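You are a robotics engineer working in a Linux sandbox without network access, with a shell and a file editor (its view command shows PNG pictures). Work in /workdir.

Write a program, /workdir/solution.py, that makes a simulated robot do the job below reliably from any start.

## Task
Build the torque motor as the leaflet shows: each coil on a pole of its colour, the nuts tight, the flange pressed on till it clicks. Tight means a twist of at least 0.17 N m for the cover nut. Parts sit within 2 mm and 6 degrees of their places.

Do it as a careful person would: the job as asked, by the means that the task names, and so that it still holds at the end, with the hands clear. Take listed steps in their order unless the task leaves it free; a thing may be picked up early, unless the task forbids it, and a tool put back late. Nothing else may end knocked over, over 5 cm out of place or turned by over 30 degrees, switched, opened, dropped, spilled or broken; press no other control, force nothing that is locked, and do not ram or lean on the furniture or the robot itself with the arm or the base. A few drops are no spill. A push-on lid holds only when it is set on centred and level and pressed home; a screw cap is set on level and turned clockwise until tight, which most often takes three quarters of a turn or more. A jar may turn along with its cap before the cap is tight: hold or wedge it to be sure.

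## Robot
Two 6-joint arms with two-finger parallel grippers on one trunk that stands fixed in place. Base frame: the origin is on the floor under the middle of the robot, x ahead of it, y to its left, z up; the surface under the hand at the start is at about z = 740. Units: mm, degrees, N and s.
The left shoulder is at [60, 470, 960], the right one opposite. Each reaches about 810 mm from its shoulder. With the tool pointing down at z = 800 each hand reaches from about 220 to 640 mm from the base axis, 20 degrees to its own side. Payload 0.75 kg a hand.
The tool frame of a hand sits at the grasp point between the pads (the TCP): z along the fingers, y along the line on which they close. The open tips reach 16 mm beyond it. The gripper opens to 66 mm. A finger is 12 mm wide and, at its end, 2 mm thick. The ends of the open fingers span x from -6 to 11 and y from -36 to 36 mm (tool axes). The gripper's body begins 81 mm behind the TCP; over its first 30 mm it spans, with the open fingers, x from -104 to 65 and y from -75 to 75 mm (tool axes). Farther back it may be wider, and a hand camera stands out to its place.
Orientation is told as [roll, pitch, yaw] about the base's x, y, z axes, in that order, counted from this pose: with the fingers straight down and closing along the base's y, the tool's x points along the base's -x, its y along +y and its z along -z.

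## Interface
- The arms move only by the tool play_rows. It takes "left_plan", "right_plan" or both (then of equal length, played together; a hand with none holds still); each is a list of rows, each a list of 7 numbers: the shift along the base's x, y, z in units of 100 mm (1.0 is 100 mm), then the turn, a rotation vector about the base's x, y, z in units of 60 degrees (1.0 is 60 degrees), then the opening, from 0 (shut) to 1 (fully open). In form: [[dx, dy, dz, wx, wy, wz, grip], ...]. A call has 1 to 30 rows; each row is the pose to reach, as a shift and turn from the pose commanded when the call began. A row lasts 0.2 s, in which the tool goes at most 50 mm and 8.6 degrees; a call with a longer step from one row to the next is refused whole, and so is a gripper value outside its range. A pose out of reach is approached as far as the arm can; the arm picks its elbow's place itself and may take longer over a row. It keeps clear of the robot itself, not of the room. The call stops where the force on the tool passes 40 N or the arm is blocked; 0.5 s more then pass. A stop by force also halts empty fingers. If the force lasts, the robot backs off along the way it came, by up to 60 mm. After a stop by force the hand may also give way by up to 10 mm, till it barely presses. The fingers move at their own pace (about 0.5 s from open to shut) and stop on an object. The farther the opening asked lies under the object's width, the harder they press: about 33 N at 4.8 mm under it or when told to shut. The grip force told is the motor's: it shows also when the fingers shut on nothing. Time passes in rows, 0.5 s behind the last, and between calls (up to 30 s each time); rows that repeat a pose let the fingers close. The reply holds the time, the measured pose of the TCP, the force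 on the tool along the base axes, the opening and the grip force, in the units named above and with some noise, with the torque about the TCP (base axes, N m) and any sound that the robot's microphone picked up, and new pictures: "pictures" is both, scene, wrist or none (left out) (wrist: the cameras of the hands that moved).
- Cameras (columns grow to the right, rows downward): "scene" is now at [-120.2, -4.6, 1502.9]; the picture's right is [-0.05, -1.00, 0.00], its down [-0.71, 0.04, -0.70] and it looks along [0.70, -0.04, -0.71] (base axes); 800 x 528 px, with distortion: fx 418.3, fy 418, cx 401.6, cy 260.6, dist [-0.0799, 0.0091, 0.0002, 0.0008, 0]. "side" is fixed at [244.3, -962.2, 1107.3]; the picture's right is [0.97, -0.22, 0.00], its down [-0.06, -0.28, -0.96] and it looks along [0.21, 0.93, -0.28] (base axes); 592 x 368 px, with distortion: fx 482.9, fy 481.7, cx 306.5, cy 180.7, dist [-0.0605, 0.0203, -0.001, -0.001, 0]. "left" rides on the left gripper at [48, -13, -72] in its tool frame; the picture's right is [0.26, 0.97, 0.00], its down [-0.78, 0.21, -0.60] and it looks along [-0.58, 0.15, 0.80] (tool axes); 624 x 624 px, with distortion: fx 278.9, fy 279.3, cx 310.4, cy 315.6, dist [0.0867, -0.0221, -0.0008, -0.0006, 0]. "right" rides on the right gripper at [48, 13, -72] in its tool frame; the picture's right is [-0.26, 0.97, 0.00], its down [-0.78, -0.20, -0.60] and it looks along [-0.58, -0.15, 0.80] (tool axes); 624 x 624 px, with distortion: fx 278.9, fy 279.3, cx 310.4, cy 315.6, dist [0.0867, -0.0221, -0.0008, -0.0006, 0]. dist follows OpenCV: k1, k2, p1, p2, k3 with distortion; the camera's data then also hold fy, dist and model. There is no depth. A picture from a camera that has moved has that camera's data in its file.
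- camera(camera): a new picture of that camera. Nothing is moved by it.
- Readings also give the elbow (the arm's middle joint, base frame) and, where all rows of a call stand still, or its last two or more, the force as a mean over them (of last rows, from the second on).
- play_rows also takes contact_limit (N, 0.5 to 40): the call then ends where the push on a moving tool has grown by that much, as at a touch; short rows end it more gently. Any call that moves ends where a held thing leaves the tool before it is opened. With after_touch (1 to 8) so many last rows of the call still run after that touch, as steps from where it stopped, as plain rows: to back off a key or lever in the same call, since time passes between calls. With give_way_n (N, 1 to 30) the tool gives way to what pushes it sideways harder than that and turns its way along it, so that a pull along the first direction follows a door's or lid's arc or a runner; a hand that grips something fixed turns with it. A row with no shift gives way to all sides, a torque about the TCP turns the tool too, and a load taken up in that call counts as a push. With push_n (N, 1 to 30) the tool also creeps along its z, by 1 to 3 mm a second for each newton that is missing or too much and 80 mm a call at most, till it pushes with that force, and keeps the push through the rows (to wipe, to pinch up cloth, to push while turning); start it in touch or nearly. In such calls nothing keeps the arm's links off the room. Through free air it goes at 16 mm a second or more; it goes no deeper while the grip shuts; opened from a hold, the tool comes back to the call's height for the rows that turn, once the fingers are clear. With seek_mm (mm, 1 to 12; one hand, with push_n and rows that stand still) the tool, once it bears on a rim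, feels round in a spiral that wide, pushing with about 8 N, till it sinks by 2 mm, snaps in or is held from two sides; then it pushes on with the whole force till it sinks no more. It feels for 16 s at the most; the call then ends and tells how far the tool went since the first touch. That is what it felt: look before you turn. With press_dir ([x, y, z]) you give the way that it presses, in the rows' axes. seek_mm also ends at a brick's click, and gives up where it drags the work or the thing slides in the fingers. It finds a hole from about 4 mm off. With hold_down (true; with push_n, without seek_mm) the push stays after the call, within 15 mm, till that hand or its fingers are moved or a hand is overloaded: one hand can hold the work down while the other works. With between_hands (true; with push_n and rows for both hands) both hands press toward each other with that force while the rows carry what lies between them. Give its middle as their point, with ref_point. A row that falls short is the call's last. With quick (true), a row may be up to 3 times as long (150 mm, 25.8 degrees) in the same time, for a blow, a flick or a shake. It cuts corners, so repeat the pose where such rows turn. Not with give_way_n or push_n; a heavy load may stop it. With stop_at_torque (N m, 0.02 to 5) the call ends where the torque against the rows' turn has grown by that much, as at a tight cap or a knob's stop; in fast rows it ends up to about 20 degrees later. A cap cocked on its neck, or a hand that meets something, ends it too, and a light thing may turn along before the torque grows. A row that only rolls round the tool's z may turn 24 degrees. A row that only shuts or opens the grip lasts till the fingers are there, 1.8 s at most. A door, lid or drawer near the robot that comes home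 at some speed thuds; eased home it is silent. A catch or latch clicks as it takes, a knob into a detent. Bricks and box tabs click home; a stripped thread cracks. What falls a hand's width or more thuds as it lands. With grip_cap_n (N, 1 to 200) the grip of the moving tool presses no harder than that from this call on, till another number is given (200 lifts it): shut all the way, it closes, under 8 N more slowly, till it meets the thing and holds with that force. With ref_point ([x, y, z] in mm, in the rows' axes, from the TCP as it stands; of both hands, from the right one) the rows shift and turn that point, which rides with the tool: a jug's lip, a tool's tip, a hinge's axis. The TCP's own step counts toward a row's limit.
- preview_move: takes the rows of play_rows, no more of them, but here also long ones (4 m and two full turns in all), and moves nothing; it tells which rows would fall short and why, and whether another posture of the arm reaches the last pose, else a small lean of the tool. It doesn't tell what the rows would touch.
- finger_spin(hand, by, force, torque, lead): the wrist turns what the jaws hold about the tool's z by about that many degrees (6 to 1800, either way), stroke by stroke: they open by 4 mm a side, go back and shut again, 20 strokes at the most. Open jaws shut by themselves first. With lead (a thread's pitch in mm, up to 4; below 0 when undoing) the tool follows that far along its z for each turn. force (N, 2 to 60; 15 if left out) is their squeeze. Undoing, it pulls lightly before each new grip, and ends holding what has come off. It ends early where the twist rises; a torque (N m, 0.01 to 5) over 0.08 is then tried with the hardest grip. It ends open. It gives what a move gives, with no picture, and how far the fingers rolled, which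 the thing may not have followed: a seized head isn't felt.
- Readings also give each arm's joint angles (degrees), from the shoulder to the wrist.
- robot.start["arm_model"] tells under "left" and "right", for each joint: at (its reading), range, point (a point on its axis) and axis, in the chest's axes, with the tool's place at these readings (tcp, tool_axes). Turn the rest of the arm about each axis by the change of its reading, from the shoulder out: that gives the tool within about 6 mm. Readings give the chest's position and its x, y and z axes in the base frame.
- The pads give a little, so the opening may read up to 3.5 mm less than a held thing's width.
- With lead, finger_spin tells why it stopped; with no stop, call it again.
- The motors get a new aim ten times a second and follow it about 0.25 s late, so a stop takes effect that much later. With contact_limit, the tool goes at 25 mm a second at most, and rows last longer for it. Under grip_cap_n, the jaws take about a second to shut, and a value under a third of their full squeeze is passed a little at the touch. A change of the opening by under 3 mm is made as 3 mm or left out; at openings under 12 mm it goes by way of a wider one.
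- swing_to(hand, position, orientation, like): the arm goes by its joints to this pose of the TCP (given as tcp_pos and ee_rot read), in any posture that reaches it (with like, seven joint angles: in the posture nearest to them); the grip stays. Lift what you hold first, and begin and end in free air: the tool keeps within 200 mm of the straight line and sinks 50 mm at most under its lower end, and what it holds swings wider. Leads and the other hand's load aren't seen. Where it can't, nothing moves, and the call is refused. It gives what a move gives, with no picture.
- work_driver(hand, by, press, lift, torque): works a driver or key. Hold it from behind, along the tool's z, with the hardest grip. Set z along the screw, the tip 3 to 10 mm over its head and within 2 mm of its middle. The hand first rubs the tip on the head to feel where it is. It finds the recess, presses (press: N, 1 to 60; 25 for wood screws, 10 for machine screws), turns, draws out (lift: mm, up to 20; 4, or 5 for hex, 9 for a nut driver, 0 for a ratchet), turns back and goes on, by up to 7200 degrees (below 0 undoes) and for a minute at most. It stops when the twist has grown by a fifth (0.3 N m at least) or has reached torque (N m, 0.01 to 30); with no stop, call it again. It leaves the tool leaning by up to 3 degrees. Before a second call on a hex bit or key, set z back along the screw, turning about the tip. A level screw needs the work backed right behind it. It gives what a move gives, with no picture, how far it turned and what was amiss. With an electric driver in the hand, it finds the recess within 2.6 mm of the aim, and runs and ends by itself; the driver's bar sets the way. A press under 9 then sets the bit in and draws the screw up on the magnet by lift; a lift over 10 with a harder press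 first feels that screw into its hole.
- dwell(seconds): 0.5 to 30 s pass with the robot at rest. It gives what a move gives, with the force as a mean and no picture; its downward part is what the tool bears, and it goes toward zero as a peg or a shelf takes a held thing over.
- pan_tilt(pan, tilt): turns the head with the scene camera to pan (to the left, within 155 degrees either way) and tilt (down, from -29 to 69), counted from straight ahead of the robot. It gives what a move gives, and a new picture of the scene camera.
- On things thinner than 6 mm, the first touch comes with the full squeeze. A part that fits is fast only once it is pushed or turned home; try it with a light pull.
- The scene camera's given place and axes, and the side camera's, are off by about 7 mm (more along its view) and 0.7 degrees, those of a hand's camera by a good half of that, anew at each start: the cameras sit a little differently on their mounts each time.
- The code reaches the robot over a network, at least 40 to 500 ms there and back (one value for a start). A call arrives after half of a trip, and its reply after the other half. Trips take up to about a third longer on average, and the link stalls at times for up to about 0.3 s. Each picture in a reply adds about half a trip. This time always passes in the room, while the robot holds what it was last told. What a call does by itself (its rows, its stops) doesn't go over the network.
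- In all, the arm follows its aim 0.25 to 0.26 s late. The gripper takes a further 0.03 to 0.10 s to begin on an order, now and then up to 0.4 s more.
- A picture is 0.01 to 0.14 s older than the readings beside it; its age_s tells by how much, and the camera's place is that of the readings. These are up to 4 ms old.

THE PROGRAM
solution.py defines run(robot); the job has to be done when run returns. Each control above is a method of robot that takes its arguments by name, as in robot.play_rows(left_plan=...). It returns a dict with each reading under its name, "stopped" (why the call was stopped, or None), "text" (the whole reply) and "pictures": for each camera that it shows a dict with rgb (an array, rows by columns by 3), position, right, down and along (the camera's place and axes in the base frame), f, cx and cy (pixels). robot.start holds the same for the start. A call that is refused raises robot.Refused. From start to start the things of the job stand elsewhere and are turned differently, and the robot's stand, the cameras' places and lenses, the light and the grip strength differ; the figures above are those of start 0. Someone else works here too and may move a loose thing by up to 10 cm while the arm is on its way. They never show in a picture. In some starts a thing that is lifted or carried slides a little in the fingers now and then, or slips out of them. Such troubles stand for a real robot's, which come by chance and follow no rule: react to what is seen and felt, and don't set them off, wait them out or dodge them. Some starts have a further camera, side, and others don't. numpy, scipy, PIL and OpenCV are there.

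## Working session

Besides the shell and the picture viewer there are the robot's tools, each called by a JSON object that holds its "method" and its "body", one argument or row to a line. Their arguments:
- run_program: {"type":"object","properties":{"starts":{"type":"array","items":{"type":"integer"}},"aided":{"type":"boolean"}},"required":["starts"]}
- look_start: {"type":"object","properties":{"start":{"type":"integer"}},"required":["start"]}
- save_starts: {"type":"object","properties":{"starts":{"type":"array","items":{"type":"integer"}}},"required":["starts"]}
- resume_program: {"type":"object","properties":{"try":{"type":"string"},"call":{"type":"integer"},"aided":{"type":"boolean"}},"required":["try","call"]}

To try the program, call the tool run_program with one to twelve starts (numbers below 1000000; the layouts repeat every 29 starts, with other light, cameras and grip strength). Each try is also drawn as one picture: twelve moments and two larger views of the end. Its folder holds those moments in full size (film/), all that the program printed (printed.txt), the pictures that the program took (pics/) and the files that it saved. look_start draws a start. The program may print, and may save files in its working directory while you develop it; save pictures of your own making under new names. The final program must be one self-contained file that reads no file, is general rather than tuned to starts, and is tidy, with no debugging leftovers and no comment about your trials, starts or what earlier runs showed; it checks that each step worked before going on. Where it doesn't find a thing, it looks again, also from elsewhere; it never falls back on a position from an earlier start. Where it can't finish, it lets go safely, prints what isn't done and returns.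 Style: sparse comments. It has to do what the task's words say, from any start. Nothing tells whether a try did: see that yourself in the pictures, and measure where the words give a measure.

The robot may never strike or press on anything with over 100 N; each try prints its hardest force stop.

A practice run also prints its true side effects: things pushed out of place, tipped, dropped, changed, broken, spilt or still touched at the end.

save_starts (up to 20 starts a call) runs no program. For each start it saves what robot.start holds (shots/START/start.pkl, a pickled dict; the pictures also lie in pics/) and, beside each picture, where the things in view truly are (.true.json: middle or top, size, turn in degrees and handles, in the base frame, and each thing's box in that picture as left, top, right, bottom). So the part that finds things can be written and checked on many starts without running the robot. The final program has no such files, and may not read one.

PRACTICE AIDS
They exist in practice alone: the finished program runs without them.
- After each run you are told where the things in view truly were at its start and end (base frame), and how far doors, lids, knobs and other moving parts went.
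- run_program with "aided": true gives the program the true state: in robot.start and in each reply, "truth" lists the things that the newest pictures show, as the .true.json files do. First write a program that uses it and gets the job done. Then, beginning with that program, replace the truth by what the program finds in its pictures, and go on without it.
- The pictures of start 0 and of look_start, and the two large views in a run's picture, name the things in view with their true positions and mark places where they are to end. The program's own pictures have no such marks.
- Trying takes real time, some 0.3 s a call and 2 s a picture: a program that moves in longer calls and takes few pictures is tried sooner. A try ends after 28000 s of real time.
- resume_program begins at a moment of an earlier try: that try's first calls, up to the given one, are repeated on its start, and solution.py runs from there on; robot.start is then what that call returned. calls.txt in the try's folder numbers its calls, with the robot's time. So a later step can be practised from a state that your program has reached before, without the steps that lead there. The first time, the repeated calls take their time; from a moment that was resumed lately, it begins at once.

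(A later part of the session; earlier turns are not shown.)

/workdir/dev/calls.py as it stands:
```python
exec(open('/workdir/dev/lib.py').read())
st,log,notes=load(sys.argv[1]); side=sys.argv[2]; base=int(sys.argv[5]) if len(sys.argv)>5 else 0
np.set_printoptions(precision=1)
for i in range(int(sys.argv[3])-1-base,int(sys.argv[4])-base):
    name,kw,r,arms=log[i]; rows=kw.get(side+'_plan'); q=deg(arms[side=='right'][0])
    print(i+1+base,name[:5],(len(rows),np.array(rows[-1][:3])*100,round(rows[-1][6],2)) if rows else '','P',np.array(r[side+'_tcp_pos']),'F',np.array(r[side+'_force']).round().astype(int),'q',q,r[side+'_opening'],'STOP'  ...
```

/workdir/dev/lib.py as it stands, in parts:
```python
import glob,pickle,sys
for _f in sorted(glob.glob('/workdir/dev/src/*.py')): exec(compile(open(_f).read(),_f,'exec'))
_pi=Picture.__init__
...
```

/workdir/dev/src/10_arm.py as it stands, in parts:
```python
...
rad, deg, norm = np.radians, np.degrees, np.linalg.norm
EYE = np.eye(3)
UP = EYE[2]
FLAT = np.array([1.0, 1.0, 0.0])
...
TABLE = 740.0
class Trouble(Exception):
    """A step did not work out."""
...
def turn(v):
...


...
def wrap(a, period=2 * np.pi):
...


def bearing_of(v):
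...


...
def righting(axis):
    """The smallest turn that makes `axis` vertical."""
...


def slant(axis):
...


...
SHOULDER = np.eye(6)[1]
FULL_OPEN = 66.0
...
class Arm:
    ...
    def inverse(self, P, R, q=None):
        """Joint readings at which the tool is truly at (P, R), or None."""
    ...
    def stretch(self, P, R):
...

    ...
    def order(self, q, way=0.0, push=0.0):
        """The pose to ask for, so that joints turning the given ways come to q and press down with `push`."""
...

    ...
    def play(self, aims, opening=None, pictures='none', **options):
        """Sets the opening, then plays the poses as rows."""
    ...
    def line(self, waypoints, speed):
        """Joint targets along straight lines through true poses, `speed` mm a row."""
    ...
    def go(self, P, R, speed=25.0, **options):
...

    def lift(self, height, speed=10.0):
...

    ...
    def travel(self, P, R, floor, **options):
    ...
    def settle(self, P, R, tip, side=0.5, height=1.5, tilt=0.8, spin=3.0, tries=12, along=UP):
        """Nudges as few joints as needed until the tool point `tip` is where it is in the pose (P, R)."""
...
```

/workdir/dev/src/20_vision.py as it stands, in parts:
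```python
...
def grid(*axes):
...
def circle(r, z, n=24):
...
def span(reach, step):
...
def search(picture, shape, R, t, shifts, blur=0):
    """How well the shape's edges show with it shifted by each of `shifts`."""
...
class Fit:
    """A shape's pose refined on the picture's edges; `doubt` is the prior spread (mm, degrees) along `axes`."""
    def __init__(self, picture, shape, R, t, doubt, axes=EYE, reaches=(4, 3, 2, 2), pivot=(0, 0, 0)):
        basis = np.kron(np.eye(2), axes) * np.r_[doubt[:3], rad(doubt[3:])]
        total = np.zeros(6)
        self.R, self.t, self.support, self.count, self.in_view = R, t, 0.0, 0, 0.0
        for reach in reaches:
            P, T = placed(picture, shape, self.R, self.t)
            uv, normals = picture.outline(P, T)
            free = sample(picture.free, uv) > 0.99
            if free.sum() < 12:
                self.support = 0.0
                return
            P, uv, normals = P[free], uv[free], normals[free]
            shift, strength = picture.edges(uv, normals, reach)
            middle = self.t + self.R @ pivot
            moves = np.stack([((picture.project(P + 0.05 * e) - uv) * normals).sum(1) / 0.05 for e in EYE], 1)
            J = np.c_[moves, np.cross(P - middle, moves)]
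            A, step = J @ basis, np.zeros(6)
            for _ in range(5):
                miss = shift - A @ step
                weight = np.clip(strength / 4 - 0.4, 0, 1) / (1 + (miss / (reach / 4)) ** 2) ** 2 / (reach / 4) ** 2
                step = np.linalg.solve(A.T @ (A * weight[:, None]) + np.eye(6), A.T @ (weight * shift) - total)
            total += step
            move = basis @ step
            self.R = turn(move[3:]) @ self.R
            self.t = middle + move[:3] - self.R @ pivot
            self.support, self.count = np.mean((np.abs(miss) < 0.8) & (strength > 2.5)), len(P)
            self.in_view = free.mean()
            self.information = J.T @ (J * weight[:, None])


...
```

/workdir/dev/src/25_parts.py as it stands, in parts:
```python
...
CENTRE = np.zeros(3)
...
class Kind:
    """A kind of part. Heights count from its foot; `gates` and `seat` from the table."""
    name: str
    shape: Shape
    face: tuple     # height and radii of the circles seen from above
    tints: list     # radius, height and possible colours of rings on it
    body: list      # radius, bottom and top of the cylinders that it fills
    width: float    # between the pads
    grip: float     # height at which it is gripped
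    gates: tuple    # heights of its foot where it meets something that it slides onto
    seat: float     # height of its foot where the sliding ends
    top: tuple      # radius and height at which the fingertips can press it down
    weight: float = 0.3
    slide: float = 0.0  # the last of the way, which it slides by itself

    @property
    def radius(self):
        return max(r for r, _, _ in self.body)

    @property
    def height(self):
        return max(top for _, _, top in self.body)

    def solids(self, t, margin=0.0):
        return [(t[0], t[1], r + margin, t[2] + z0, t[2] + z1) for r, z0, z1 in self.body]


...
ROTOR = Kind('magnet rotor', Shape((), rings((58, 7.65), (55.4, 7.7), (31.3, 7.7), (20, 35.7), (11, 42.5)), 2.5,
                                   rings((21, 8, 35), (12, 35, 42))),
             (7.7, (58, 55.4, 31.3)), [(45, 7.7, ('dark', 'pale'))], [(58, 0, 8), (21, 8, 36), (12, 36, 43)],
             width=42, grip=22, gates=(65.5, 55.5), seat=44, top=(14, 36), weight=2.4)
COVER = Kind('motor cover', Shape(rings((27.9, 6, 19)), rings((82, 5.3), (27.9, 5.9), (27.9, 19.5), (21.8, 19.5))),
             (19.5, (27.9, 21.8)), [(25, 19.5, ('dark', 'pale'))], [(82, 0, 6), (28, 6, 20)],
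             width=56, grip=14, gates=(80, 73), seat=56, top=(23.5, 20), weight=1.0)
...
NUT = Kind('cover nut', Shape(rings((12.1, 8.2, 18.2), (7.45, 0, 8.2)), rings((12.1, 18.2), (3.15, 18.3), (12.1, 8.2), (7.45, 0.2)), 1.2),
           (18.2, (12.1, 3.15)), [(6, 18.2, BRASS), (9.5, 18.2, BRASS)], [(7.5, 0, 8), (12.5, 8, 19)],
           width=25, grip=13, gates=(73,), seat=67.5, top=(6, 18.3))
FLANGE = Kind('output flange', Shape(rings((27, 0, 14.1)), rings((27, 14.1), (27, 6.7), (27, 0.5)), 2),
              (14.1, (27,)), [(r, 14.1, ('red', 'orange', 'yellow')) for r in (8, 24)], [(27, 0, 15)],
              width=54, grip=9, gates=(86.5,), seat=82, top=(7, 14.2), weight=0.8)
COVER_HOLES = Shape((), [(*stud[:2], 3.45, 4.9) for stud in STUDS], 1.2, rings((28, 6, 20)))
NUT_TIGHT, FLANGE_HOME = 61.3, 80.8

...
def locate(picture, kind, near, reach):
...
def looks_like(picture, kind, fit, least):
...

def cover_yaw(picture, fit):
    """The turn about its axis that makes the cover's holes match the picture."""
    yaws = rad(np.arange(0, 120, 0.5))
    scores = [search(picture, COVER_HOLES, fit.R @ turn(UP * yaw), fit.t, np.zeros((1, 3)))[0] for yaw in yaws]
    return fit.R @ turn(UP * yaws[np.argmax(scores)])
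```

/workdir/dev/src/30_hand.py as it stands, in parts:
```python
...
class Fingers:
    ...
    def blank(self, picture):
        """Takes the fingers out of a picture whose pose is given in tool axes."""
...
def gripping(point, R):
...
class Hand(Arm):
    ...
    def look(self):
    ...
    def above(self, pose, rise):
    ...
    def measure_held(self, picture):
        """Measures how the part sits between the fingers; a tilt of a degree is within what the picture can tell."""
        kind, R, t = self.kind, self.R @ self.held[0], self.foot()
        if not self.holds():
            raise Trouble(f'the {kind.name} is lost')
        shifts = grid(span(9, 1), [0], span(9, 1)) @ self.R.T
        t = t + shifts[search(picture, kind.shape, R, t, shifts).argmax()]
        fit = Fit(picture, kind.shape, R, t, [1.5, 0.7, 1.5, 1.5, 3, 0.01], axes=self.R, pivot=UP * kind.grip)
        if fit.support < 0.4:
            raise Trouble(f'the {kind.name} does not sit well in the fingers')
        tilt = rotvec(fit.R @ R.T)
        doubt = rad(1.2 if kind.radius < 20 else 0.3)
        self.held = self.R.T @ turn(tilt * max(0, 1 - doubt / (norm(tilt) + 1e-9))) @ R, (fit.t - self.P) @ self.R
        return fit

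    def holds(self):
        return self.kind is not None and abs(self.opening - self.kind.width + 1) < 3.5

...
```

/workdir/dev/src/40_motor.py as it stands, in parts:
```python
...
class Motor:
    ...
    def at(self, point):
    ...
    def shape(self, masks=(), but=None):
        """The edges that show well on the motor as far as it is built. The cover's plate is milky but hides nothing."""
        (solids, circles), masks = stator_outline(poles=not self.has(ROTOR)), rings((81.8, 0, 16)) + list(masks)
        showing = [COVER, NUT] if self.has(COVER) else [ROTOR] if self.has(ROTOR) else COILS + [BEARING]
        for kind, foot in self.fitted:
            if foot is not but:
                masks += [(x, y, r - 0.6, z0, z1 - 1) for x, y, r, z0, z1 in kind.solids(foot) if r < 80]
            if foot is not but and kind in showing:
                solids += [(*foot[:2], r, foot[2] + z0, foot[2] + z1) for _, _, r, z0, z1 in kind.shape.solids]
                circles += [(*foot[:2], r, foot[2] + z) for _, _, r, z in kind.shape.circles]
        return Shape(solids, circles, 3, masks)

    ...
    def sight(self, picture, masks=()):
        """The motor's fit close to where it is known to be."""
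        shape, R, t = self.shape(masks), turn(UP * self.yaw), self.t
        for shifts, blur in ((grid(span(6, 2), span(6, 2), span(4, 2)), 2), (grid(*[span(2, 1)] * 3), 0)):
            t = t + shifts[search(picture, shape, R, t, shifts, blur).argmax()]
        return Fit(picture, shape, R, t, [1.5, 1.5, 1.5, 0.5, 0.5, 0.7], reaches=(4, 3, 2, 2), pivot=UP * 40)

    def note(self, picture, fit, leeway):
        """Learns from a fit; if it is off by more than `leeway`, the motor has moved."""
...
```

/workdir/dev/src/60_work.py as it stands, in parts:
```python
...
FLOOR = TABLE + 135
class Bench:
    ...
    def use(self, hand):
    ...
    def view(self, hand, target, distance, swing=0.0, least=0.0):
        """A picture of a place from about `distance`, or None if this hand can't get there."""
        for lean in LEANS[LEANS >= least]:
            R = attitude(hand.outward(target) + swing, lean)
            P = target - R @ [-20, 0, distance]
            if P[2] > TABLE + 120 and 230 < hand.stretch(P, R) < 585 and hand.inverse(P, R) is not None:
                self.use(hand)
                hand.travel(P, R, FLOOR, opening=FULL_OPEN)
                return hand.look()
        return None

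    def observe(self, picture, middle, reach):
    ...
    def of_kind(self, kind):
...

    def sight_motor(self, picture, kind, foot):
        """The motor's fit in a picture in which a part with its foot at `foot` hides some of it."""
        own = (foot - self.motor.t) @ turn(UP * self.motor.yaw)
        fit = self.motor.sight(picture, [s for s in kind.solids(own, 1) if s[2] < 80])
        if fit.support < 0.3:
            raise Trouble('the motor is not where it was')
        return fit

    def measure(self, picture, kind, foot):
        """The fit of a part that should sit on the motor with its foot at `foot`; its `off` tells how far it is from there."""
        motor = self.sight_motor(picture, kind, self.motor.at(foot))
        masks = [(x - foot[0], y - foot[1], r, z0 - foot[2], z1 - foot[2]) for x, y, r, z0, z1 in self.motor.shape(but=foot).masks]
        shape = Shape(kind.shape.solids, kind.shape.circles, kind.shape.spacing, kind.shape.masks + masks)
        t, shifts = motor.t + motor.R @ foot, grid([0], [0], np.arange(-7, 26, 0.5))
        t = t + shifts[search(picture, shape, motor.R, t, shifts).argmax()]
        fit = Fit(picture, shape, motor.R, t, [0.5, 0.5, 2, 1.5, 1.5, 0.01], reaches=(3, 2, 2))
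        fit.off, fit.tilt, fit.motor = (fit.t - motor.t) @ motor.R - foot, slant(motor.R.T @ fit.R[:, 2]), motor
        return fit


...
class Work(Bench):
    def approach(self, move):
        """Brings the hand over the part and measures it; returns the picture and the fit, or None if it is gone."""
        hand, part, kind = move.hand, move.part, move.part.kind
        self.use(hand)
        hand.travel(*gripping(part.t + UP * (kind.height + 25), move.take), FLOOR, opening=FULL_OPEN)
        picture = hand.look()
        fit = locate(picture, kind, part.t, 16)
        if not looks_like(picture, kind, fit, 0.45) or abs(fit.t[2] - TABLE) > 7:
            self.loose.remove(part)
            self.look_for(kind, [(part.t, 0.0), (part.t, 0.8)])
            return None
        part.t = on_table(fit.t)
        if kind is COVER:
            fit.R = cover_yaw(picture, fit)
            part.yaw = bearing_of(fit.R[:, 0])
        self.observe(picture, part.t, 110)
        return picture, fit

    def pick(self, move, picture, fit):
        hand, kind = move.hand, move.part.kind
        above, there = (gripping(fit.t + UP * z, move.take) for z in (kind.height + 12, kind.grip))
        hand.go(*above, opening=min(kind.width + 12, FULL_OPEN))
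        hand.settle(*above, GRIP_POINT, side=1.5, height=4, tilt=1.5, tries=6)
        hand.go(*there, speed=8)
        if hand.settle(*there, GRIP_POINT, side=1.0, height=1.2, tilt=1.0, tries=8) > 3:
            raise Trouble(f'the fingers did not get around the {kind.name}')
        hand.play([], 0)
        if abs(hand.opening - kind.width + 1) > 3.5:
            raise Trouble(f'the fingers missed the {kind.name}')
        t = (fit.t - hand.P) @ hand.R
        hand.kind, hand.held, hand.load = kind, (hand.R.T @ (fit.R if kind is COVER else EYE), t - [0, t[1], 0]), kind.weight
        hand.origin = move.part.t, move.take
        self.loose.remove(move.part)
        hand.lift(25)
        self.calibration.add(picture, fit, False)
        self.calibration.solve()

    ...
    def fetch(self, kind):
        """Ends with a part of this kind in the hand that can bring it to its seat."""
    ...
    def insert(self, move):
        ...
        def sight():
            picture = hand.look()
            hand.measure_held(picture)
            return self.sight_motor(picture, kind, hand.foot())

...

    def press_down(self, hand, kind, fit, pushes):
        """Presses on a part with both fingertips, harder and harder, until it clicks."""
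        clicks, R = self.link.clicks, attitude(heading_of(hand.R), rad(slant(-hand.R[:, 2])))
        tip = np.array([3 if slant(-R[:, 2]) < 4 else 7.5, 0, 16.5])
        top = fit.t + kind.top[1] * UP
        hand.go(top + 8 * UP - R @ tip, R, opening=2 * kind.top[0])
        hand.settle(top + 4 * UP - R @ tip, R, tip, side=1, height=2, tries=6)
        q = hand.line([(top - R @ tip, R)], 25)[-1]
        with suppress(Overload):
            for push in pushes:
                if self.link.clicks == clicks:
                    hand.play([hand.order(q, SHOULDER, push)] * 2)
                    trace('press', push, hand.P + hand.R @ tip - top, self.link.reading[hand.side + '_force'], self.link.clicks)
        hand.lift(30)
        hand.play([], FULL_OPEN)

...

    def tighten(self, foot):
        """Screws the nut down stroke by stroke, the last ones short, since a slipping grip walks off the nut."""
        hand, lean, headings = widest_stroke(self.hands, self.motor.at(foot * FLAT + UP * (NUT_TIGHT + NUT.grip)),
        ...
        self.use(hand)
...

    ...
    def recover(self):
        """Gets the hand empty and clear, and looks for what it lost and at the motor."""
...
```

View /tmp/c.png

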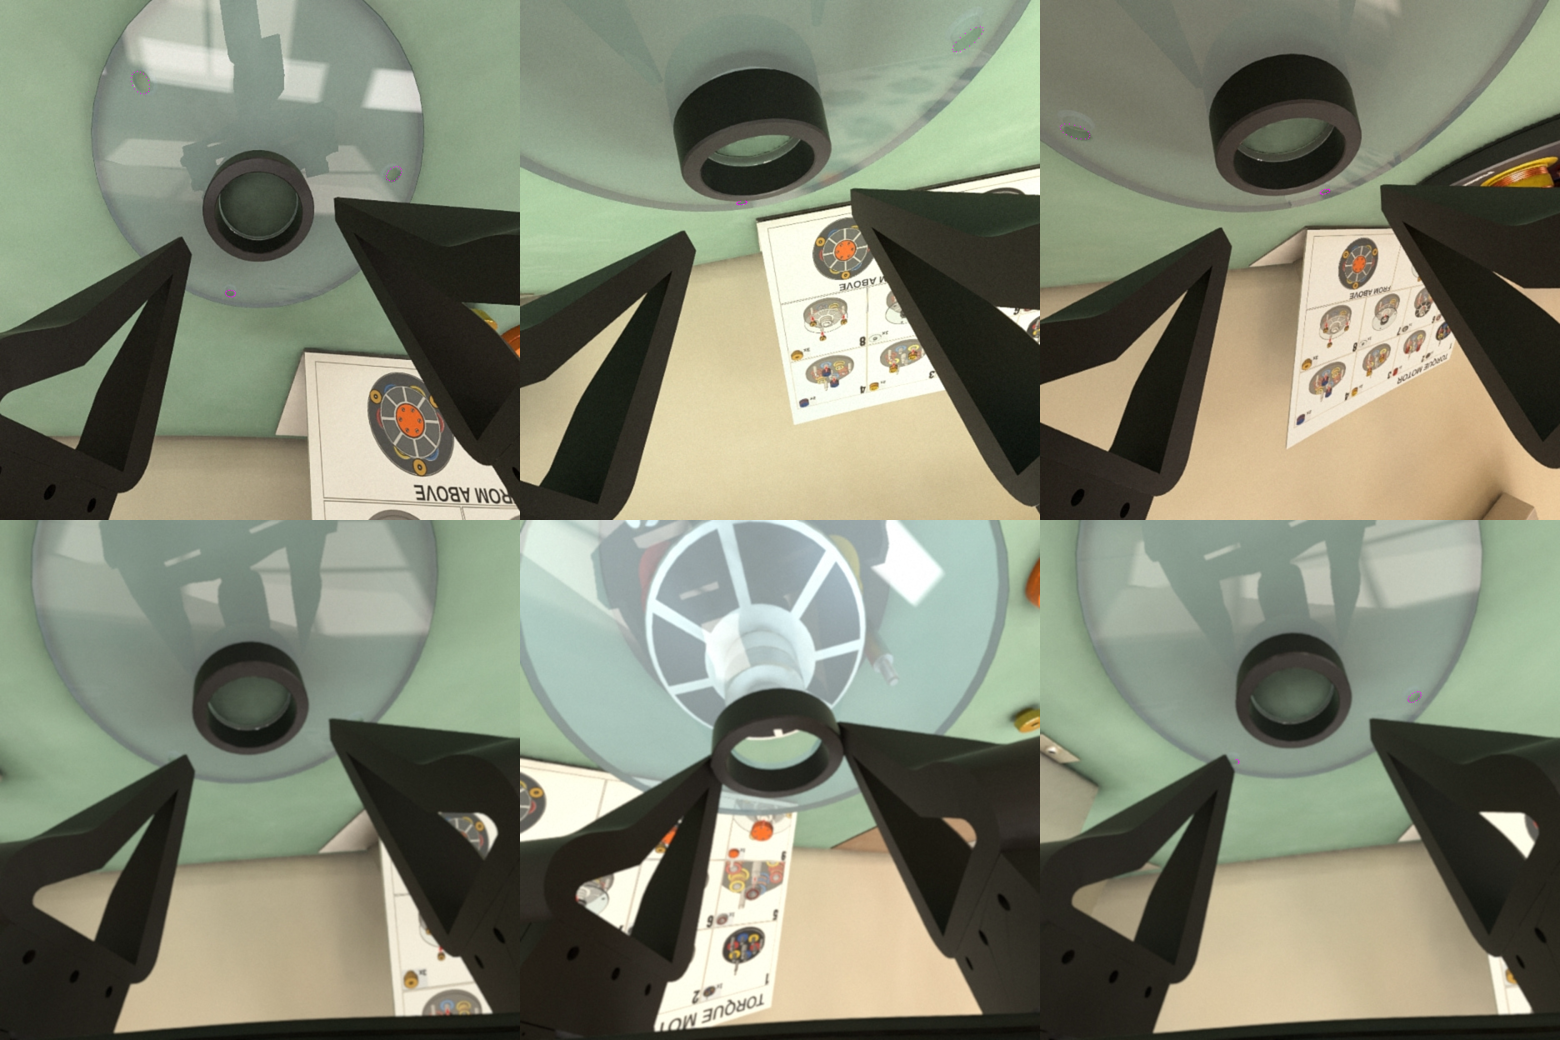

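```bash
cd /workdir && for s in 11 15 22 21; do echo "== $s"; grep -E "stroke|rolled|measured cover nut" runs/023_start$s/out.txt | sed 's/  */ /g' | awk '/stroke/{print; next} /rolled/{buf[++n]=$0; next} /measured/{for(i=(n>5?n-4:1);i<=n;i++)print buf[i]; n=0}' | cut -c1-130 | sed -E 's/^\[([0-9]+) [0-9]+s\]/\1/' | head -19; done
```

```text
== 11
411 stroke right 50 [70.77 6.77]
592 rolled 2635 [ 0.93 -0.65 0.98] 23.8 -0.07 -0.25 True ([610.0, -26.0, 810.0], -50.0, 0)
596 rolled 2679 [-0.84 -0.95 -1.66] 24.1 0.02 0.4 False ([610.0, -26.0, 810.0], -51.0, 0)
599 rolled 2722 [-0.14 -0.62 -0.96] 24.1 0.05 0.44 False ([610.0, -26.0, 810.0], -51.0, 0)
603 rolled 2740 [ 0.86 -0.3 0.13] 23.8 0.01 -0.23 True ([610.0, -26.0, 810.0], -51.0, 0)
607 rolled 2758 [-1.12 -0.11 -1.25] 23.8 0.04 -0.21 True ([610.0, -26.0, 810.0], -51.0, 0)
637 stroke left 22 [ 14.94 -89.06]
728 rolled 2122 [-1.15 -0.58 -1.72] 23.8 -0.01 0.08 False ([501.0, 28.0, 811.0], -175.0, 0)
732 rolled 2166 [-0.92 -0.35 -1.84] 24.1 0.13 0.24 False ([501.0, 28.0, 810.0], 141.0, 0)
736 rolled 2184 [ 1.75 -0.28 -0.01] 23.8 -0.2 -0.26 True ([501.0, 28.0, 810.0], 137.0, 0)
741 rolled 2205 [-1.78 -0.27 0.13] 23.8 -0.19 -0.23 True ([501.0, 28.0, 810.0], 136.0, 0)
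747 rolled 2208 [-0.2 0.06 -0.87] 24.1 -0.02 -0.12 True ([501.0, 28.0, 810.0], 132.0, 0)
772 stroke right 8 [135.51 -56.49]
824 rolled 2192 [0.4 0.05 1.98] 23.8 0.14 0.18 False ([508.0, -94.0, 810.0], 162.0, 0)
827 rolled 2199 [ 0.5 0.22 -0.48] 23.8 -0.14 -0.17 True ([508.0, -94.0, 810.0], 154.0, 0)
832 rolled 2242 [-1.45 0.02 -0.07] 23.8 0.21 0.23 False ([508.0, -94.0, 810.0], 153.0, 0)
837 rolled 2251 [-0.75 0.05 -0.68] 23.8 -0.13 -0.16 True ([508.0, -94.0, 810.0], 153.0, 0)
841 rolled 2261 [-0.82 0.1 0.11] 23.8 -0.09 -0.11 True ([508.0, -94.0, 810.0], 153.0, 0)
== 15
424 stroke left 50 [-27.36 -51.36]
812 rolled 2407 [-1.68 0.26 -2.71] 23.9 0.17 0.48 False ([625.0, 10.0, 810.0], -34.0, 0)
817 rolled 2430 [-0.89 0.69 -1.79] 23.9 0.12 0.47 False ([625.0, 10.0, 810.0], -35.0, 0)
821 rolled 2433 [-0.08 0.06 -1.59] 23.6 -0.02 -0.26 True ([625.0, 10.0, 810.0], -35.0, 0)
826 rolled 2456 [1.55 0.77 1.82] 23.9 0.08 0.42 False ([625.0, 10.0, 810.0], -35.0, 0)
832 rolled 2458 [-0.77 0.4 -0.85] 23.6 -0.04 -0.23 True ([625.0, 10.0, 810.0], -35.0, 0)
877 stroke right 40 [ 88.82 -23.18]
948 rolled 2121 [1.62 0.52 2.27] 23.6 0.09 0.24 False ([613.0, -111.0, 811.0], 125.0, 0)
951 rolled 2164 [-0.96 0.26 -1.5 ] 23.9 0.05 0.29 False ([613.0, -111.0, 810.0], 87.0, 0)
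954 rolled 2180 [ 0.38 0.14 -1.74] 23.6 -0.06 -0.2 True ([613.0, -111.0, 810.0], 77.0, 0)
961 rolled 2198 [-0.3 0.27 -1.17] 23.6 -0.0 -0.17 True ([613.0, -111.0, 810.0], 77.0, 0)
965 rolled 2215 [-1.37 0.17 -1.97] 23.6 -0.05 -0.21 True ([613.0, -111.0, 810.0], 77.0, 0)
998 stroke right 28 [107.37 -20.63]
1067 rolled 2128 [-0.61 -0.22 -1.2 ] 23.6 -0.05 0.07 False ([515.0, -40.0, 811.0], 70.0, 0)
1073 rolled 2170 [ 0.03 0.04 -0.11] 23.6 0.12 0.25 False ([515.0, -40.0, 810.0], 27.0, 0)
1076 rolled 2184 [ 0.79 0.26 -0.66] 23.6 -0.08 -0.19 True ([515.0, -40.0, 810.0], 17.0, 0)
1080 rolled 2198 [ 0.37 0.18 -0.83] 23.6 -0.1 -0.18 True ([515.0, -40.0, 810.0], 17.0, 0)
1085 rolled 2213 [0.96 0.31 0.73] 23.6 -0.04 -0.13 True ([515.0, -40.0, 810.0], 17.0, 0)
== 22
597 stroke right 50 [55.14 23.14]
875 rolled 2309 [-1.47 -0.37 0.55] 23.6 0.01 0.3 False ([675.0, -102.0, 810.0], 63.0, 0)
878 rolled 2341 [-0.95 -0.67 -1.95] 23.6 0.13 0.43 False ([675.0, -102.0, 810.0], 63.0, 0)
881 rolled 2372 [-0.93 -0.81 0.05] 23.6 0.11 0.42 False ([675.0, -102.0, 810.0], 62.0, 0)
885 rolled 2381 [-0.12 0.15 -2. ] 23.9 -0.02 -0.19 True ([675.0, -103.0, 810.0], 62.0, 0)
889 rolled 2389 [ 0.02 -0.14 -0.67] 23.9 -0.06 -0.25 True ([674.0, -104.0, 810.0], 61.0, 0)
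938 stroke left 50 [-16.24 -64.24]
1142 rolled 2335 [2.37 1.63 0.16] 23.9 0.1 0.32 False ([609.0, 0.0, 810.0], 99.0, 0)
1145 rolled 2378 [0.93 1.63 0.72] 23.9 0.09 0.32 False ([609.0, 0.0, 810.0], 98.0, 0)
1149 rolled 2394 [1.96 0.79 1.42] 23.6 -0.05 -0.13 True ([609.0, 0.0, 810.0], 98.0, 0)
1153 rolled 2407 [ 0.03 0.75 -2.51] 23.6 -0.11 -0.41 True ([609.0, 0.0, 810.0], 98.0, 0)
1157 rolled 2418 [ 0.28 0.55 -0.68] 23.6 -0.06 -0.28 True ([609.0, 1.0, 810.0], 98.0, 0)
1184 stroke right 22 [104.33 -31.67]
1288 rolled 2307 [-1.58 0.1 -0.29] 23.9 0.13 0.27 False ([551.0, -107.0, 810.0], -135.0, 0)
1293 rolled 2313 [-1.43 0.18 -0.62] 23.6 -0.17 -0.22 True ([551.0, -107.0, 810.0], -135.0, 0)
1301 rolled 2358 [-3.03 -0.25 -3.5 ] 23.9 0.1 0.21 False ([551.0, -107.0, 810.0], -136.0, 0)
1304 rolled 2364 [-0.98 -0.27 -0.16] 23.6 -0.17 -0.25 True ([551.0, -107.0, 810.0], -136.0, 0)
1309 rolled 2371 [-1.42 0.14 -0.19] 23.6 -0.13 -0.2 True ([551.0, -107.0, 810.0], -136.0, 0)
== 21
329 stroke left 45 [ 3.41 -76.59]
423 rolled 2118 [-0.93 -0.78 -0.87] 23.8 -0.12 0.17 False ([606.0, 65.0, 811.0], -136.0, 0)
427 rolled 2162 [-0.84 -0.26 -0.11] 23.8 -0.08 0.28 False ([606.0, 65.0, 810.0], 180.0, 0)
430 rolled 2178 [0.87 0.17 0.34] 23.8 -0.02 -0.18 True ([606.0, 65.0, 810.0], 165.0, 0)
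434 rolled 2194 [1.56 0.29 0.49] 23.8 -0.02 -0.17 True ([606.0, 65.0, 810.0], 165.0, 0)
439 rolled 2209 [ 1.65 -0.12 0.26] 23.8 0.03 -0.11 True ([606.0, 65.0, 810.0], 164.0, 0)
464 stroke right 34 [102.3 -9.7]
543 rolled 2119 [0.17 0.03 0.32] 23.8 0.01 0.25 False ([501.0, 2.0, 811.0], 71.0, 0)
546 rolled 2162 [ 0.29 -0.12 -0.62] 23.4 0.14 0.3 False ([501.0, 2.0, 810.0], 28.0, 0)
549 rolled 2178 [ 0.85 0.5 -0.16] 23.8 -0.09 -0.19 True ([501.0, 2.0, 810.0], 17.0, 0)
554 rolled 2194 [ 0.19 -0.47 0.43] 23.8 -0.11 -0.28 True ([501.0, 2.0, 810.0], 17.0, 0)
558 rolled 2210 [ 0.34 0.04 -0.02] 23.8 -0.07 -0.19 True ([500.0, 2.0, 810.0], 16.0, 0)
585 stroke left 0 [ 81.87 -86.13]
639 rolled 2141 [0.32 0.28 0.7 ] 23.8 0.06 0.06 False ([499.0, 123.0, 811.0], -178.0, 0)
643 rolled 2184 [-0.52 0.16 0.37] 23.8 0.2 0.2 False ([499.0, 123.0, 810.0], 147.0, 0)
646 rolled 2193 [-0.05 0.07 0.63] 23.4 -0.18 -0.18 True ([499.0, 123.0, 810.0], 139.0, 0)
650 rolled 2221 [-0.97 0.17 0.01] 23.8 -0.14 -0.14 True ([499.0, 123.0, 810.0], 138.0, 0)
655 rolled 2250 [-1.66 0.08 -0.2 ] 23.8 -0.16 -0.16 True ([499.0, 123.0, 810.0], 138.0, 0)
```

```bash
cd /workdir && for s in 0 9 11 14 15 19 21 22 28; do echo "== $s"; awk '/===== output flange/{f=1} f' runs/023_start$s/out.txt | grep -E "\] press|measured|REPLY|TROUBLE" | sed 's/  */ /g' | cut -c1-110 | tail -5; done; ls runs/023_start0; tail -30 runs/023_start0/printed.txt | cut -c1-200
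```

```text
== 0
[776 1447s] measured output flange 82.0 [ 0.33 -0.12 -0.18] tilt 0.4 sup 0.89/170
[780 1452s] press 4 [ 0.68 -0.94 0.98] [-2.5, -2.9, 10.5] 0
[781 1453s] REPLY {'heard': 'snap'}
[781 1453s] press 10 [ 0.43 -1.02 -0.05] [-4.1, -6.0, 20.5] 1
[784 1457s] measured output flange 82.0 [ 0.22 -0.23 -1.38] tilt 0.3 sup 0.90/172
== 9
[880 1589s] press 4 [0.21 0.15 1.42] [-2.8, -1.5, 11.5] 0
[881 1590s] press 10 [0.83 0.36 1.27] [1.6, 0.4, 21.7] 0
[882 1591s] REPLY {'heard': 'snap'}
[882 1591s] press 14 [0.45 0.22 0.56] [-3.6, -3.9, 28.7] 1
[885 1594s] measured output flange 82.0 [ 0.07 0.08 -1.97] tilt 0.1 sup 0.91/168
== 11
[874 1622s] press 4 [-0.08 0.12 1.74] [-4.3, 3.1, 11.0] 0
[875 1623s] press 10 [ 0.51 -0.08 1.67] [0.4, 0.1, 20.9] 0
[876 1624s] REPLY {'heard': 'snap'}
[876 1624s] press 14 [0.52 0.01 0.36] [2.2, -1.3, 28.3] 1
[879 1629s] measured output flange 82.0 [-0.13 0.15 -1.47] tilt 0.2 sup 0.87/170
== 14
[748 1345s] press 4 [0.02 0.35 1.53] [3.5, -3.7, 12.3] 0
[749 1346s] press 10 [0.05 0.63 1.24] [-13.5, 14.5, 17.3] 0
[750 1347s] REPLY {'heard': 'snap'}
[750 1347s] press 14 [0.12 0.58 0.3 ] [-1.9, 2.6, 27.8] 1
[753 1352s] measured output flange 82.0 [-0.01 0.12 -1.69] tilt 0.1 sup 0.90/168
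== 15
[1136 1827s] measured output flange 82.0 [-0.5 -0.64 -0.25] tilt 0.1 sup 0.86/168
[1139 1831s] press 4 [ 0.85 -0.36 1.16] [4.1, 2.2, 13.3] 0
[1140 1832s] REPLY {'heard': 'snap'}
[1140 1832s] press 10 [ 1.23 0.02 -0.04] [-4.3, -3.3, 22.8] 1
[1143 1836s] measured output flange 82.0 [-0.51 -0.09 -1.68] tilt 0.1 sup 0.89/170
== 19
[730 1319s] measured output flange 82.0 [-0.04 -0.35 -0.8 ] tilt 0.2 sup 0.78/156
[733 1322s] press 4 [-0.05 -0.07 0.62] [7.3, 5.8, 15.4] 0
[734 1323s] REPLY {'heard': 'snap'}
[734 1323s] press 10 [-0.16 -0.26 -0.27] [-3.9, -1.9, 18.9] 1
[737 1327s] measured output flange 82.0 [-0.18 -0.34 -1.85] tilt 0.3 sup 0.74/156
== 21
[691 1220s] press 4 [1.47 0.18 1.57] [-4.9, 4.8, 11.7] 0
[692 1220s] press 10 [ 2.27 -0.59 1.33] [-6.8, 6.2, 20.1] 0
[693 1222s] REPLY {'heard': 'snap'}
[693 1222s] press 14 [2.07 0.06 0.69] [1.3, -1.2, 29.0] 1
[696 1225s] measured output flange 82.0 [-0.13 0.09 -2.01] tilt 0.2 sup 0.86/166
== 22
[1361 2048s] measured output flange 82.0 [ 0.27 0.21 -0.31] tilt 0.5 sup 0.88/168
[1365 2052s] press 4 [0.62 0.89 1.38] [11.2, 8.7, 13.5] 0
[1366 2053s] REPLY {'heard': 'snap'}
[1366 2053s] press 10 [0.13 0.35 0.39] [8.3, 5.0, 21.8] 1
[1369 2057s] measured output flange 82.0 [ 0.53 0.44 -1.76] tilt 0.3 sup 0.89/168
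== 28
[988 1688s] measured output flange 82.0 [-0.23 -0.1 -0.56] tilt 0.5 sup 0.82/164
[994 1695s] press 4 [ 2.04 -1.99 1.18] [7.0, -8.4, 14.4] 0
[995 1696s] REPLY {'heard': 'snap'}
[995 1696s] press 10 [ 1.02 -1.2 -0.3 ] [8.0, -7.7, 23.3] 1
[998 1700s] measured output flange 82.0 [-0.06 -0.03 -2.03] tilt 0.5 sup 0.82/164
calls.txt
film
film.png
log.pkl
out.txt
pics
printed.txt
snap_133.pkl
snap_159.pkl
snap_185.pkl
snap_214.pkl
snap_256.pkl
snap_335.pkl
snap_37.pkl
snap_378.pkl
snap_526.pkl
snap_59.pkl
snap_624.pkl
snap_750.pkl
snap_96.pkl
solution.py
```

```bash
cd /workdir && grep -H "STOPPED" runs/02[0-3]*/out.txt | grep -v -E "torque|force on|40 N" | cut -c1-200; grep -H "REPLY" runs/02[0-3]*/out.txt | grep -v snap | cut -c1-160 | head -20; python dev/calls.py 023_start0/ right 290 295;  python dev/calls.py 023_start0/ right 316 321; python dev/calls.py 023_start28/ right 94 99;  python dev/calls.py 023_start28/ left 97 97
```

```text
runs/022_start0/out.txt:[194 325s] STOPPED stopped in row 3 (left hand): the held thing left the tool; the commanded pose is now the measured one
runs/023_start0/out.txt:[293 454s] STOPPED stopped in row 3 (right hand): the held thing left the tool; the commanded pose is now the measured one
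runs/023_start0/out.txt:[319 507s] STOPPED stopped in row 9 (right hand): the held thing left the tool; the commanded pose is now the measured one
runs/023_start28/out.txt:[97 176s] STOPPED stopped in row 5 (left hand): the held thing left the tool; the commanded pose is now the measured one
290 play_ (1, array([-1.9, -1.4, -3.1]), 1.0) P [630.2 -89.5 763.8] F [0 0 4] q [34.3 60.3 58.3 -5.5 20.2  6.7] 66.1  
291 play_ (1, array([ 1.9,  1.2, 12.8]), 1.0) P [629.5 -89.9 763.1] F [11  7 -1] q [34.3 60.2 58.5 -5.5 20.2  6.8] 66.1  
292 play_ (1, array([0., 0., 0.]), 0.0) P [629.3 -90.1 763. ] F [-5 -4  0] q [34.3 60.2 58.5 -5.5 20.3  6.8] 53.2  
293 play_ (3, array([ 2.4,  2.4, 44.4]), 0.0) P [629.5 -89.5 788.3] F [3 2 0] q [34.3 57.3 59.1 -4.6 22.5  5.8] 0.0 STOP 
294 swing  P [629.6 -89.4 788.6] F [ 2  0 -3] q [34.3 57.3 59.1 -4.6 22.4  5.8] 0.0  
295 play_ (1, array([0., 0., 0.]), 0.0) P [630.3 -88.9 789.5] F [ 9  6 -4] q [34.3 57.3 59.2 -5.3 22.   6.6] 0.0  
316 play_ (1, array([ 4. ,  2.8, 16.3]), 1.0) P [629.2 -89.1 762.6] F [11 10 -3] q [34.4 60.3 58.5 -6.6 20.   8.2] 66.1  
317 play_ (1, array([0., 0., 0.]), 0.0) P [629.  -89.5 762.1] F [ 1  0 -1] q [34.5 60.3 58.7 -7.2 19.8  8.7] 52.8  
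318 play_ (3, array([ 0.8,  1.2, 41. ]), 0.0) P [628.8 -89.9 785.2] F [ 20  14 -11] q [34.5 57.4 59.8 -6.9 21.5  8.5] 52.8  
319 play_ (27, array([-331.3,   23.3,  -50.8]), 0.0) P [617.6 -83.9 888.4] F [-17 -13   0] q [35.7 46.2 60.9 -6.6 31.   9.2] 0.0 STOP 
320 swing  P [618.6 -84.3 888.8] F [ 1 -1 -3] q [35.6 46.3 60.6 -6.3 31.1  9. ] 0.0  
321 play_ (1, array([0., 0., 0.]), 0.0) P [618.6 -84.2 889.1] F [ 2  1 -1] q [35.6 46.3 60.6 -6.3 31.1  9. ] 0.0  
94 play_  P [ 335.8 -467.8  973.3] F [7 0 1] q [ -0.1 -22.5 130.6   1.   57.3  -2.2] 65.9  
95 play_  P [ 335.9 -467.8  973.3] F [ 7  0 -1] q [ -0.1 -22.5 130.6   1.   57.3  -2.2] 65.9  
96 play_  P [ 335.8 -467.8  973.3] F [ 6  2 -1] q [ -0.1 -22.5 130.6   1.   57.3  -2.2] 65.9  
97 play_  P [ 335.9 -467.9  973.3] F [ 2 -1  2] q [ -0.1 -22.5 130.6   1.   57.3  -2.2] 65.9 STOP 
98 swing  P [ 335.9 -467.9  973.2] F [2 0 2] q [ -0.1 -22.5 130.7   1.   57.2  -2.2] 65.9  
99 play_  P [ 335.9 -467.9  973.2] F [2 0 1] q [ -0.1 -22.5 130.7   1.   57.2  -2.2] 65.9  
97 play_ (12, array([ -88.7, -166.4,   42.4]), 0.0) P [499.3 192.  872.8] F [-3  0 -1] q [ 31.3  32.8  78.5   3.1  60.8 -20.9] 0.0 STOP 
```

```bash
cd /workdir && sed -n '/^\[28[5-9]/,/^\[335/p' runs/023_start0/out.txt | grep -vE "settle|find" | sed 's/  */ /g' | cut -c1-170; sed -n '/^\[8[5-9] /,/^\[125/p' runs/023_start28/out.txt | grep -vE "settle|find" | sed 's/  */ /g' | cut -c1-170 | head -20
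```

```text
[285 436s] sight motor stator t [464.27 -81.8 739.92] tilt [ 0.02 -0.12] yaw 23.3 sup 0.79/140 ([465.0, -78.0, 776.0], -96.0, 0)
[285 436s] measured magnet rotor 44.0 [ 0.98 -0.05 -0.05] tilt 0.3 sup 0.84/326
[285 436s] plan output flange right lean 40 take 30 give 30 cost 28.7 [631.68 -90.25] SPOT [311.86 -56.83 740. ] cpu 1.7
[287 443s] locate output flange t [631.1 -89.09 740.44] tilt [ 0.01 -0.39] yaw 0.0 sup 0.92/168 ([632.0, -84.0, 747.0], -3.0, 0)
[287 443s] plan output flange right lean 40 take 30 give 30 cost 28.4 [631.1 -89.09] SPOT [311.86 -56.83 740. ] cpu 1.8
[293 454s] STOPPED stopped in row 3 (right hand): the held thing left the tool; the commanded pose is now the measured one
[299 463s] map + [('output flange', 632, -88)] - []
[309 486s] plan output flange right lean 40 take 30 give 30 cost 28.3 [631.8 -88.38] SPOT [311.86 -56.83 740. ] cpu 1.6
[311 494s] locate output flange t [631.01 -88.59 740.52] tilt [ 0.09 -0.42] yaw -0.0 sup 0.93/170 ([632.0, -84.0, 747.0], -5.0, 0)
[311 494s] plan output flange right lean 40 take 30 give 30 cost 28.3 [631.01 -88.59] SPOT [311.86 -56.83 740. ] cpu 1.9
[319 507s] STOPPED stopped in row 9 (right hand): the held thing left the tool; the commanded pose is now the measured one
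[325 515s] map + [('output flange', 646, -97)] - []
[88 156s] sight motor stator t [458.86 19.53 740.42] tilt [ 0.15 -0.02] yaw 30.0 sup 0.74/472 ([465.0, 22.0, 776.0], -90.0, 0)
[88 156s] measured red coil 16.0 [-0.02 -0.06 -0.21] tilt 1.0 sup 0.65/200
[88 156s] ===== yellow coil
[88 156s] plan yellow coil left lean 8 take -50 give -60 cost 10.1 [501.33 214.98] seat [-23. 39.84 0. ] cpu 0.5
[91 167s] locate yellow coil t [498.99 211.86 740.06] tilt [-0.58 -0.91] yaw 0.0 sup 0.80/211 ([504.0, 215.0, 752.0], 52.0, 0)
[91 167s] plan yellow coil left lean 8 take -50 give -60 cost 9.1 [498.99 211.86] seat [-23. 39.84 0. ] cpu 0.3
[97 176s] STOPPED stopped in row 5 (left hand): the held thing left the tool; the commanded pose is now the measured one
[103 184s] map + [('yellow coil', 516, 233)] - []
[112 202s] sight motor stator t [458.46 19.53 739.98] tilt [-0.11 0.09] yaw 30.0 sup 0.72/940 ([465.0, 22.0, 776.0], -90.0, 0)
[112 202s] measured yellow coil 16.0 [ 0.08 -0.19 -2.23] tilt 1.0 sup 0.15/206
[114 205s] sight motor stator t [458.51 19.4 740.26] tilt [-0.08 -0.15] yaw 30.1 sup 0.73/886 ([465.0, 22.0, 776.0], -90.0, 0)
[114 205s] measured yellow coil 16.0 [-0.09 -0.15 -6.71] tilt 0.3 sup 0.08/203
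[116 209s] sight motor stator t [458.42 19.56 740.09] tilt [ 0.04 -0. ] yaw 30.1 sup 0.76/763 ([465.0, 22.0, 776.0], -90.0, 0)
[116 209s] measured yellow coil 16.0 [ 0.19 -0.08 0.25] tilt 0.3 sup 0.17/204
[116 209s] TROUBLE Trouble the yellow coil is not on its seat
```

```bash
cd /workdir && cp -r dev/src dev/src_v2 && python - <<'E'
import re
def sub(f,a,b,n=1):
    s=open('dev/src/'+f).read(); assert s.count(a)==n,(f,a,s.count(a)); open('dev/src/'+f,'w').write(s.replace(a,b))
sub('20_vision.py',"""            self.support, self.count = np.mean((np.abs(miss) < 0.8) & (strength > 2.5)), len(P)
            self.in_view = free.mean()
""","""            self.support = np.mean((np.abs(miss) < np.maximum(0.8, 0.15 * norm(moves, axis=1))) & (strength > 2.5))
            self.count, self.in_view = len(P), free.mean()
""")
sub('25_parts.py',"NUT_TIGHT, FLANGE_HOME = 61.3, 80.8","NUT_TIGHT = 61.3")
s=open('dev/src/25_parts.py').read()
s=s[:s.index('def cover_yaw')]+'''def cover_yaw(picture, fit):
    """The cover's yaw as its holes show it, or None if they don't show clearly."""
    yaws, level = rad(np.arange(0, 120, 0.25)), righting(fit.R[:, 2]).T
    scores = np.array([search(picture, COVER_HOLES, level @ turn(UP * yaw), fit.t, CENTRE[None])[0] for yaw in yaws])
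    best = yaws[scores.argmax()]
    rival = scores[np.abs(wrap(yaws - best, rad(120))) > rad(6)].max()
    return best if scores.max() > max(0.13, 1.8 * rival) else None
'''
open('dev/src/25_parts.py','w').write(s)
sub('30_hand.py','''        self.held = self.R.T @ turn(tilt * max(0, 1 - doubt / (norm(tilt) + 1e-9))) @ R, (fit.t - self.P) @ self.R
        return fit
''','''        self.held = self.R.T @ turn(tilt * max(0, 1 - doubt / (norm(tilt) + 1e-9))) @ R, (fit.t - self.P) @ self.R
        for r, bottom, top in kind.opaque:
            picture.blank(fit.t + np.vstack([circle(r + 1, bottom, 48), circle(r + 1, top, 48)]) @ fit.R.T)
        return fit
''')
sub('30_hand.py','''"""Measures how the part sits between the fingers; a tilt of a degree is within what the picture can tell."""''',
'''"""Measures how the part sits between the fingers, and takes it out of the picture."""''')
sub('25_parts.py','''    def solids(self, t, margin=0.0):
        return [(t[0], t[1], r + margin, t[2] + z0, t[2] + z1) for r, z0, z1 in self.body]
''','''    @property
    def opaque(self):
        """The body without the cover's clear plate."""
        return [cylinder for cylinder in self.body if cylinder[0] < 80]

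    def solids(self, t, margin=0.0):
        return [(t[0], t[1], r + margin, t[2] + z0, t[2] + z1) for r, z0, z1 in self.body]
''')
sub('40_motor.py','''        """The edges that show well on the motor as far as it is built. The cover's plate is milky but hides nothing."""''','''        """The edges that show well on the motor as far as it is built."""''')
sub('40_motor.py',"masks += [(x, y, r - 0.6, z0, z1 - 1) for x, y, r, z0, z1 in kind.solids(foot) if r < 80]","masks += [(*foot[:2], r - 0.6, foot[2] + z0, foot[2] + z1 - 1) for r, z0, z1 in kind.opaque]")
sub('40_motor.py','''        """The motor's fit close to where it is known to be."""
        shape, R, t = self.shape(masks), turn(UP * self.yaw), self.t
        for shifts, blur in ((grid(span(6, 2), span(6, 2), span(4, 2)), 2), (grid(*[span(2, 1)] * 3), 0)):
            t = t + shifts[search(picture, shape, R, t, shifts, blur).argmax()]
        return Fit(picture, shape, R, t, [1.5, 1.5, 1.5, 0.5, 0.5, 0.7], reaches=(4, 3, 2, 2), pivot=UP * 40)
''','''        """The motor's fit close to its known place, which holds unless the picture clearly tells otherwise."""
        shape, R, t = self.shape(masks), turn(UP * self.yaw), self.t
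        known = Fit(picture, shape, R, t, [0.7, 0.7, 0.7, 0.25, 0.25, 0.4], pivot=UP * 40)
        for shifts, blur in ((grid(span(6, 2), span(6, 2), span(4, 2)), 2), (grid(*[span(2, 1)] * 3), 0)):
            t = t + shifts[search(picture, shape, R, t, shifts, blur).argmax()]
        found = Fit(picture, shape, R, t, [1.5, 1.5, 1.5, 0.5, 0.5, 0.7], pivot=UP * 40)
        fit = found if found.count > 100 and found.support > known.support else known
        if fit.count > 60 and fit.support < 0.3:
            raise Trouble('the motor is not where it was')
        return fit
''')
W='60_work.py'
sub(W,'''            P = target - R @ [-20, 0, distance]
            if P[2] > TABLE + 120 and 230 < hand.stretch(P, R) < 585 and hand.inverse(P, R) is not None:''','''            P = target - R @ [-20, 0, distance]
            P = P + R[:, 2] * max(0, TABLE + 122 - P[2]) / R[2, 2]
            if 230 < hand.stretch(P, R) < 585 and hand.inverse(P, R) is not None:''')
s=open('dev/src/'+W).read()
a=s.index('    def sight_motor'); b=s.index('        masks = [(x - foot[0]')
s=s[:a]+'''    def read_holes(self, hand, place):
        for distance, swing in ((130, 0.0), (130, 0.7), (130, -0.7), (170, 0.3)):
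            picture = self.view(hand, place, distance, swing)
            yaw = picture and cover_yaw(picture, locate(picture, COVER, place, 8))
            if yaw is not None:
                return yaw
        raise Trouble("the cover's holes were not made out")

    def measure(self, picture, kind, foot):
        """The fit of a part that should sit on the motor with its foot at `foot`; its `off` tells how far it is from there."""
        motor = self.motor.sight(picture, [(*foot[:2], r + 1, foot[2] + z0, foot[2] + z1) for r, z0, z1 in kind.opaque])
'''+s[b:]
open('dev/src/'+W,'w').write(s)
sub(W,"return self.sight_motor(picture, kind, hand.foot())","return self.motor.sight(picture)")
sub(W,'''        hand.travel(*gripping(part.t + UP * (kind.height + 25), move.take), FLOOR, opening=FULL_OPEN)
        picture = hand.look()
''','''        over = gripping(part.t + UP * (kind.height + 25), move.take)
        hand.travel(*over, FLOOR, opening=FULL_OPEN)
        picture = hand.look()
''')
sub(W,'''        if kind is COVER:
            fit.R = cover_yaw(picture, fit)
            part.yaw = bearing_of(fit.R[:, 0])
        self.observe(picture, part.t, 110)
''','''        self.observe(picture, part.t, 110)
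        if kind is COVER:
            yaw = cover_yaw(picture, fit)
            if yaw is None:
                yaw = self.read_holes(hand, part.t)
                hand.travel(*over, FLOOR)
            part.yaw = yaw
''')
sub(W,"(hand.R.T @ (fit.R if kind is COVER else EYE), t - [0, t[1], 0])","(hand.R.T @ turn(UP * move.part.yaw), t * [1, 0, 1])")
s=open('dev/src/'+W).read()
a=s.index('    def press_down'); b=s.index('    def tighten')
s=s[:a]+'''    def press_down(self, move, fit, pushes):
        """Presses on a part with both fingertips, harder and harder, until it clicks."""
        hand, kind, R, clicks = move.hand, move.part.kind, move.give, self.link.clicks
        tip = np.array([3 if slant(-R[:, 2]) < 4 else 7.5, 0, 16.5])
        top = fit.t + kind.top[1] * UP
        self.use(hand)
        hand.travel(top + 25 * UP - R @ tip, R, FLOOR)
        hand.go(top + 8 * UP - R @ tip, R, opening=2 * kind.top[0])
        hand.settle(top + 4 * UP - R @ tip, R, tip, side=1, height=2, tries=6)
        q = hand.line([(top - R @ tip, R)], 25)[-1]
        with suppress(Overload):
            for push in pushes:
                if self.link.clicks == clicks:
                    hand.play([hand.order(q, SHOULDER, push)] * 2)
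        hand.lift(30)
        hand.play([], FULL_OPEN)

    def inspect(self, hand, kind, foot):
        """The fit of a part on or over its seat, seen from where the hand is or else from above."""
        place = self.motor.at(foot + kind.grip * UP)
        for swing in (None, 0.0, 0.6)[int(norm(hand.P - place) > 80):]:
            picture = hand.look() if swing is None else self.view(hand, place, 90, swing)
            fit = picture and self.measure(picture, kind, foot)
            if fit and looks_like(picture, kind, fit, 0.5):
                self.motor.note(picture, fit.motor, 2.5)
                return fit
        raise Trouble(f'the {kind.name} is not on its seat')

    def fit(self, kind):
        """Brings a part of this kind to its seat; returns the move and where its foot is."""
        move = self.fetch(kind)
        foot, others = move.seat + kind.seat * UP, len(self.of_kind(kind))
        try:
            self.insert(move)
        except Trouble:
            self.recover()
            if len(self.of_kind(kind)) > others:
                return None
        for push in (6, 12, 18, None):
            fit = self.inspect(move.hand, kind, foot)
            if fit.off[2] < (3 if kind in (NUT, FLANGE) else 1.7) and fit.tilt < 5:
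                self.motor.fitted.append((kind, foot + fit.off * FLAT * (kind is ROTOR)))
                return move, self.motor.fitted[-1][1]
            if push:
                self.press_down(move, fit, (push / 2, push))
        raise Trouble(f'the {kind.name} does not go down')

'''+s[b:]
open('dev/src/'+W,'w').write(s)
E
grep -n "trace\|show(\|peek" dev/src/*.py
```

```text
dev/src/10_arm.py:36:    cosine = (np.trace(R) - 1) / 2
dev/src/60_work.py:403:                trace('  nut', fit.t - near, round(fit.support, 2)); show(fit, 'nut')
dev/src/60_work.py:416:            trace('rolled', round(rolled * 360), (hand.P + hand.R @ GRIP_POINT - point) @ attitude(heading_of(hand.R)), hand.opening, round(-hand.torque @ hand.R[:, 2], 2), round(hand.torque[2], 2), felt, peek(hand))
```

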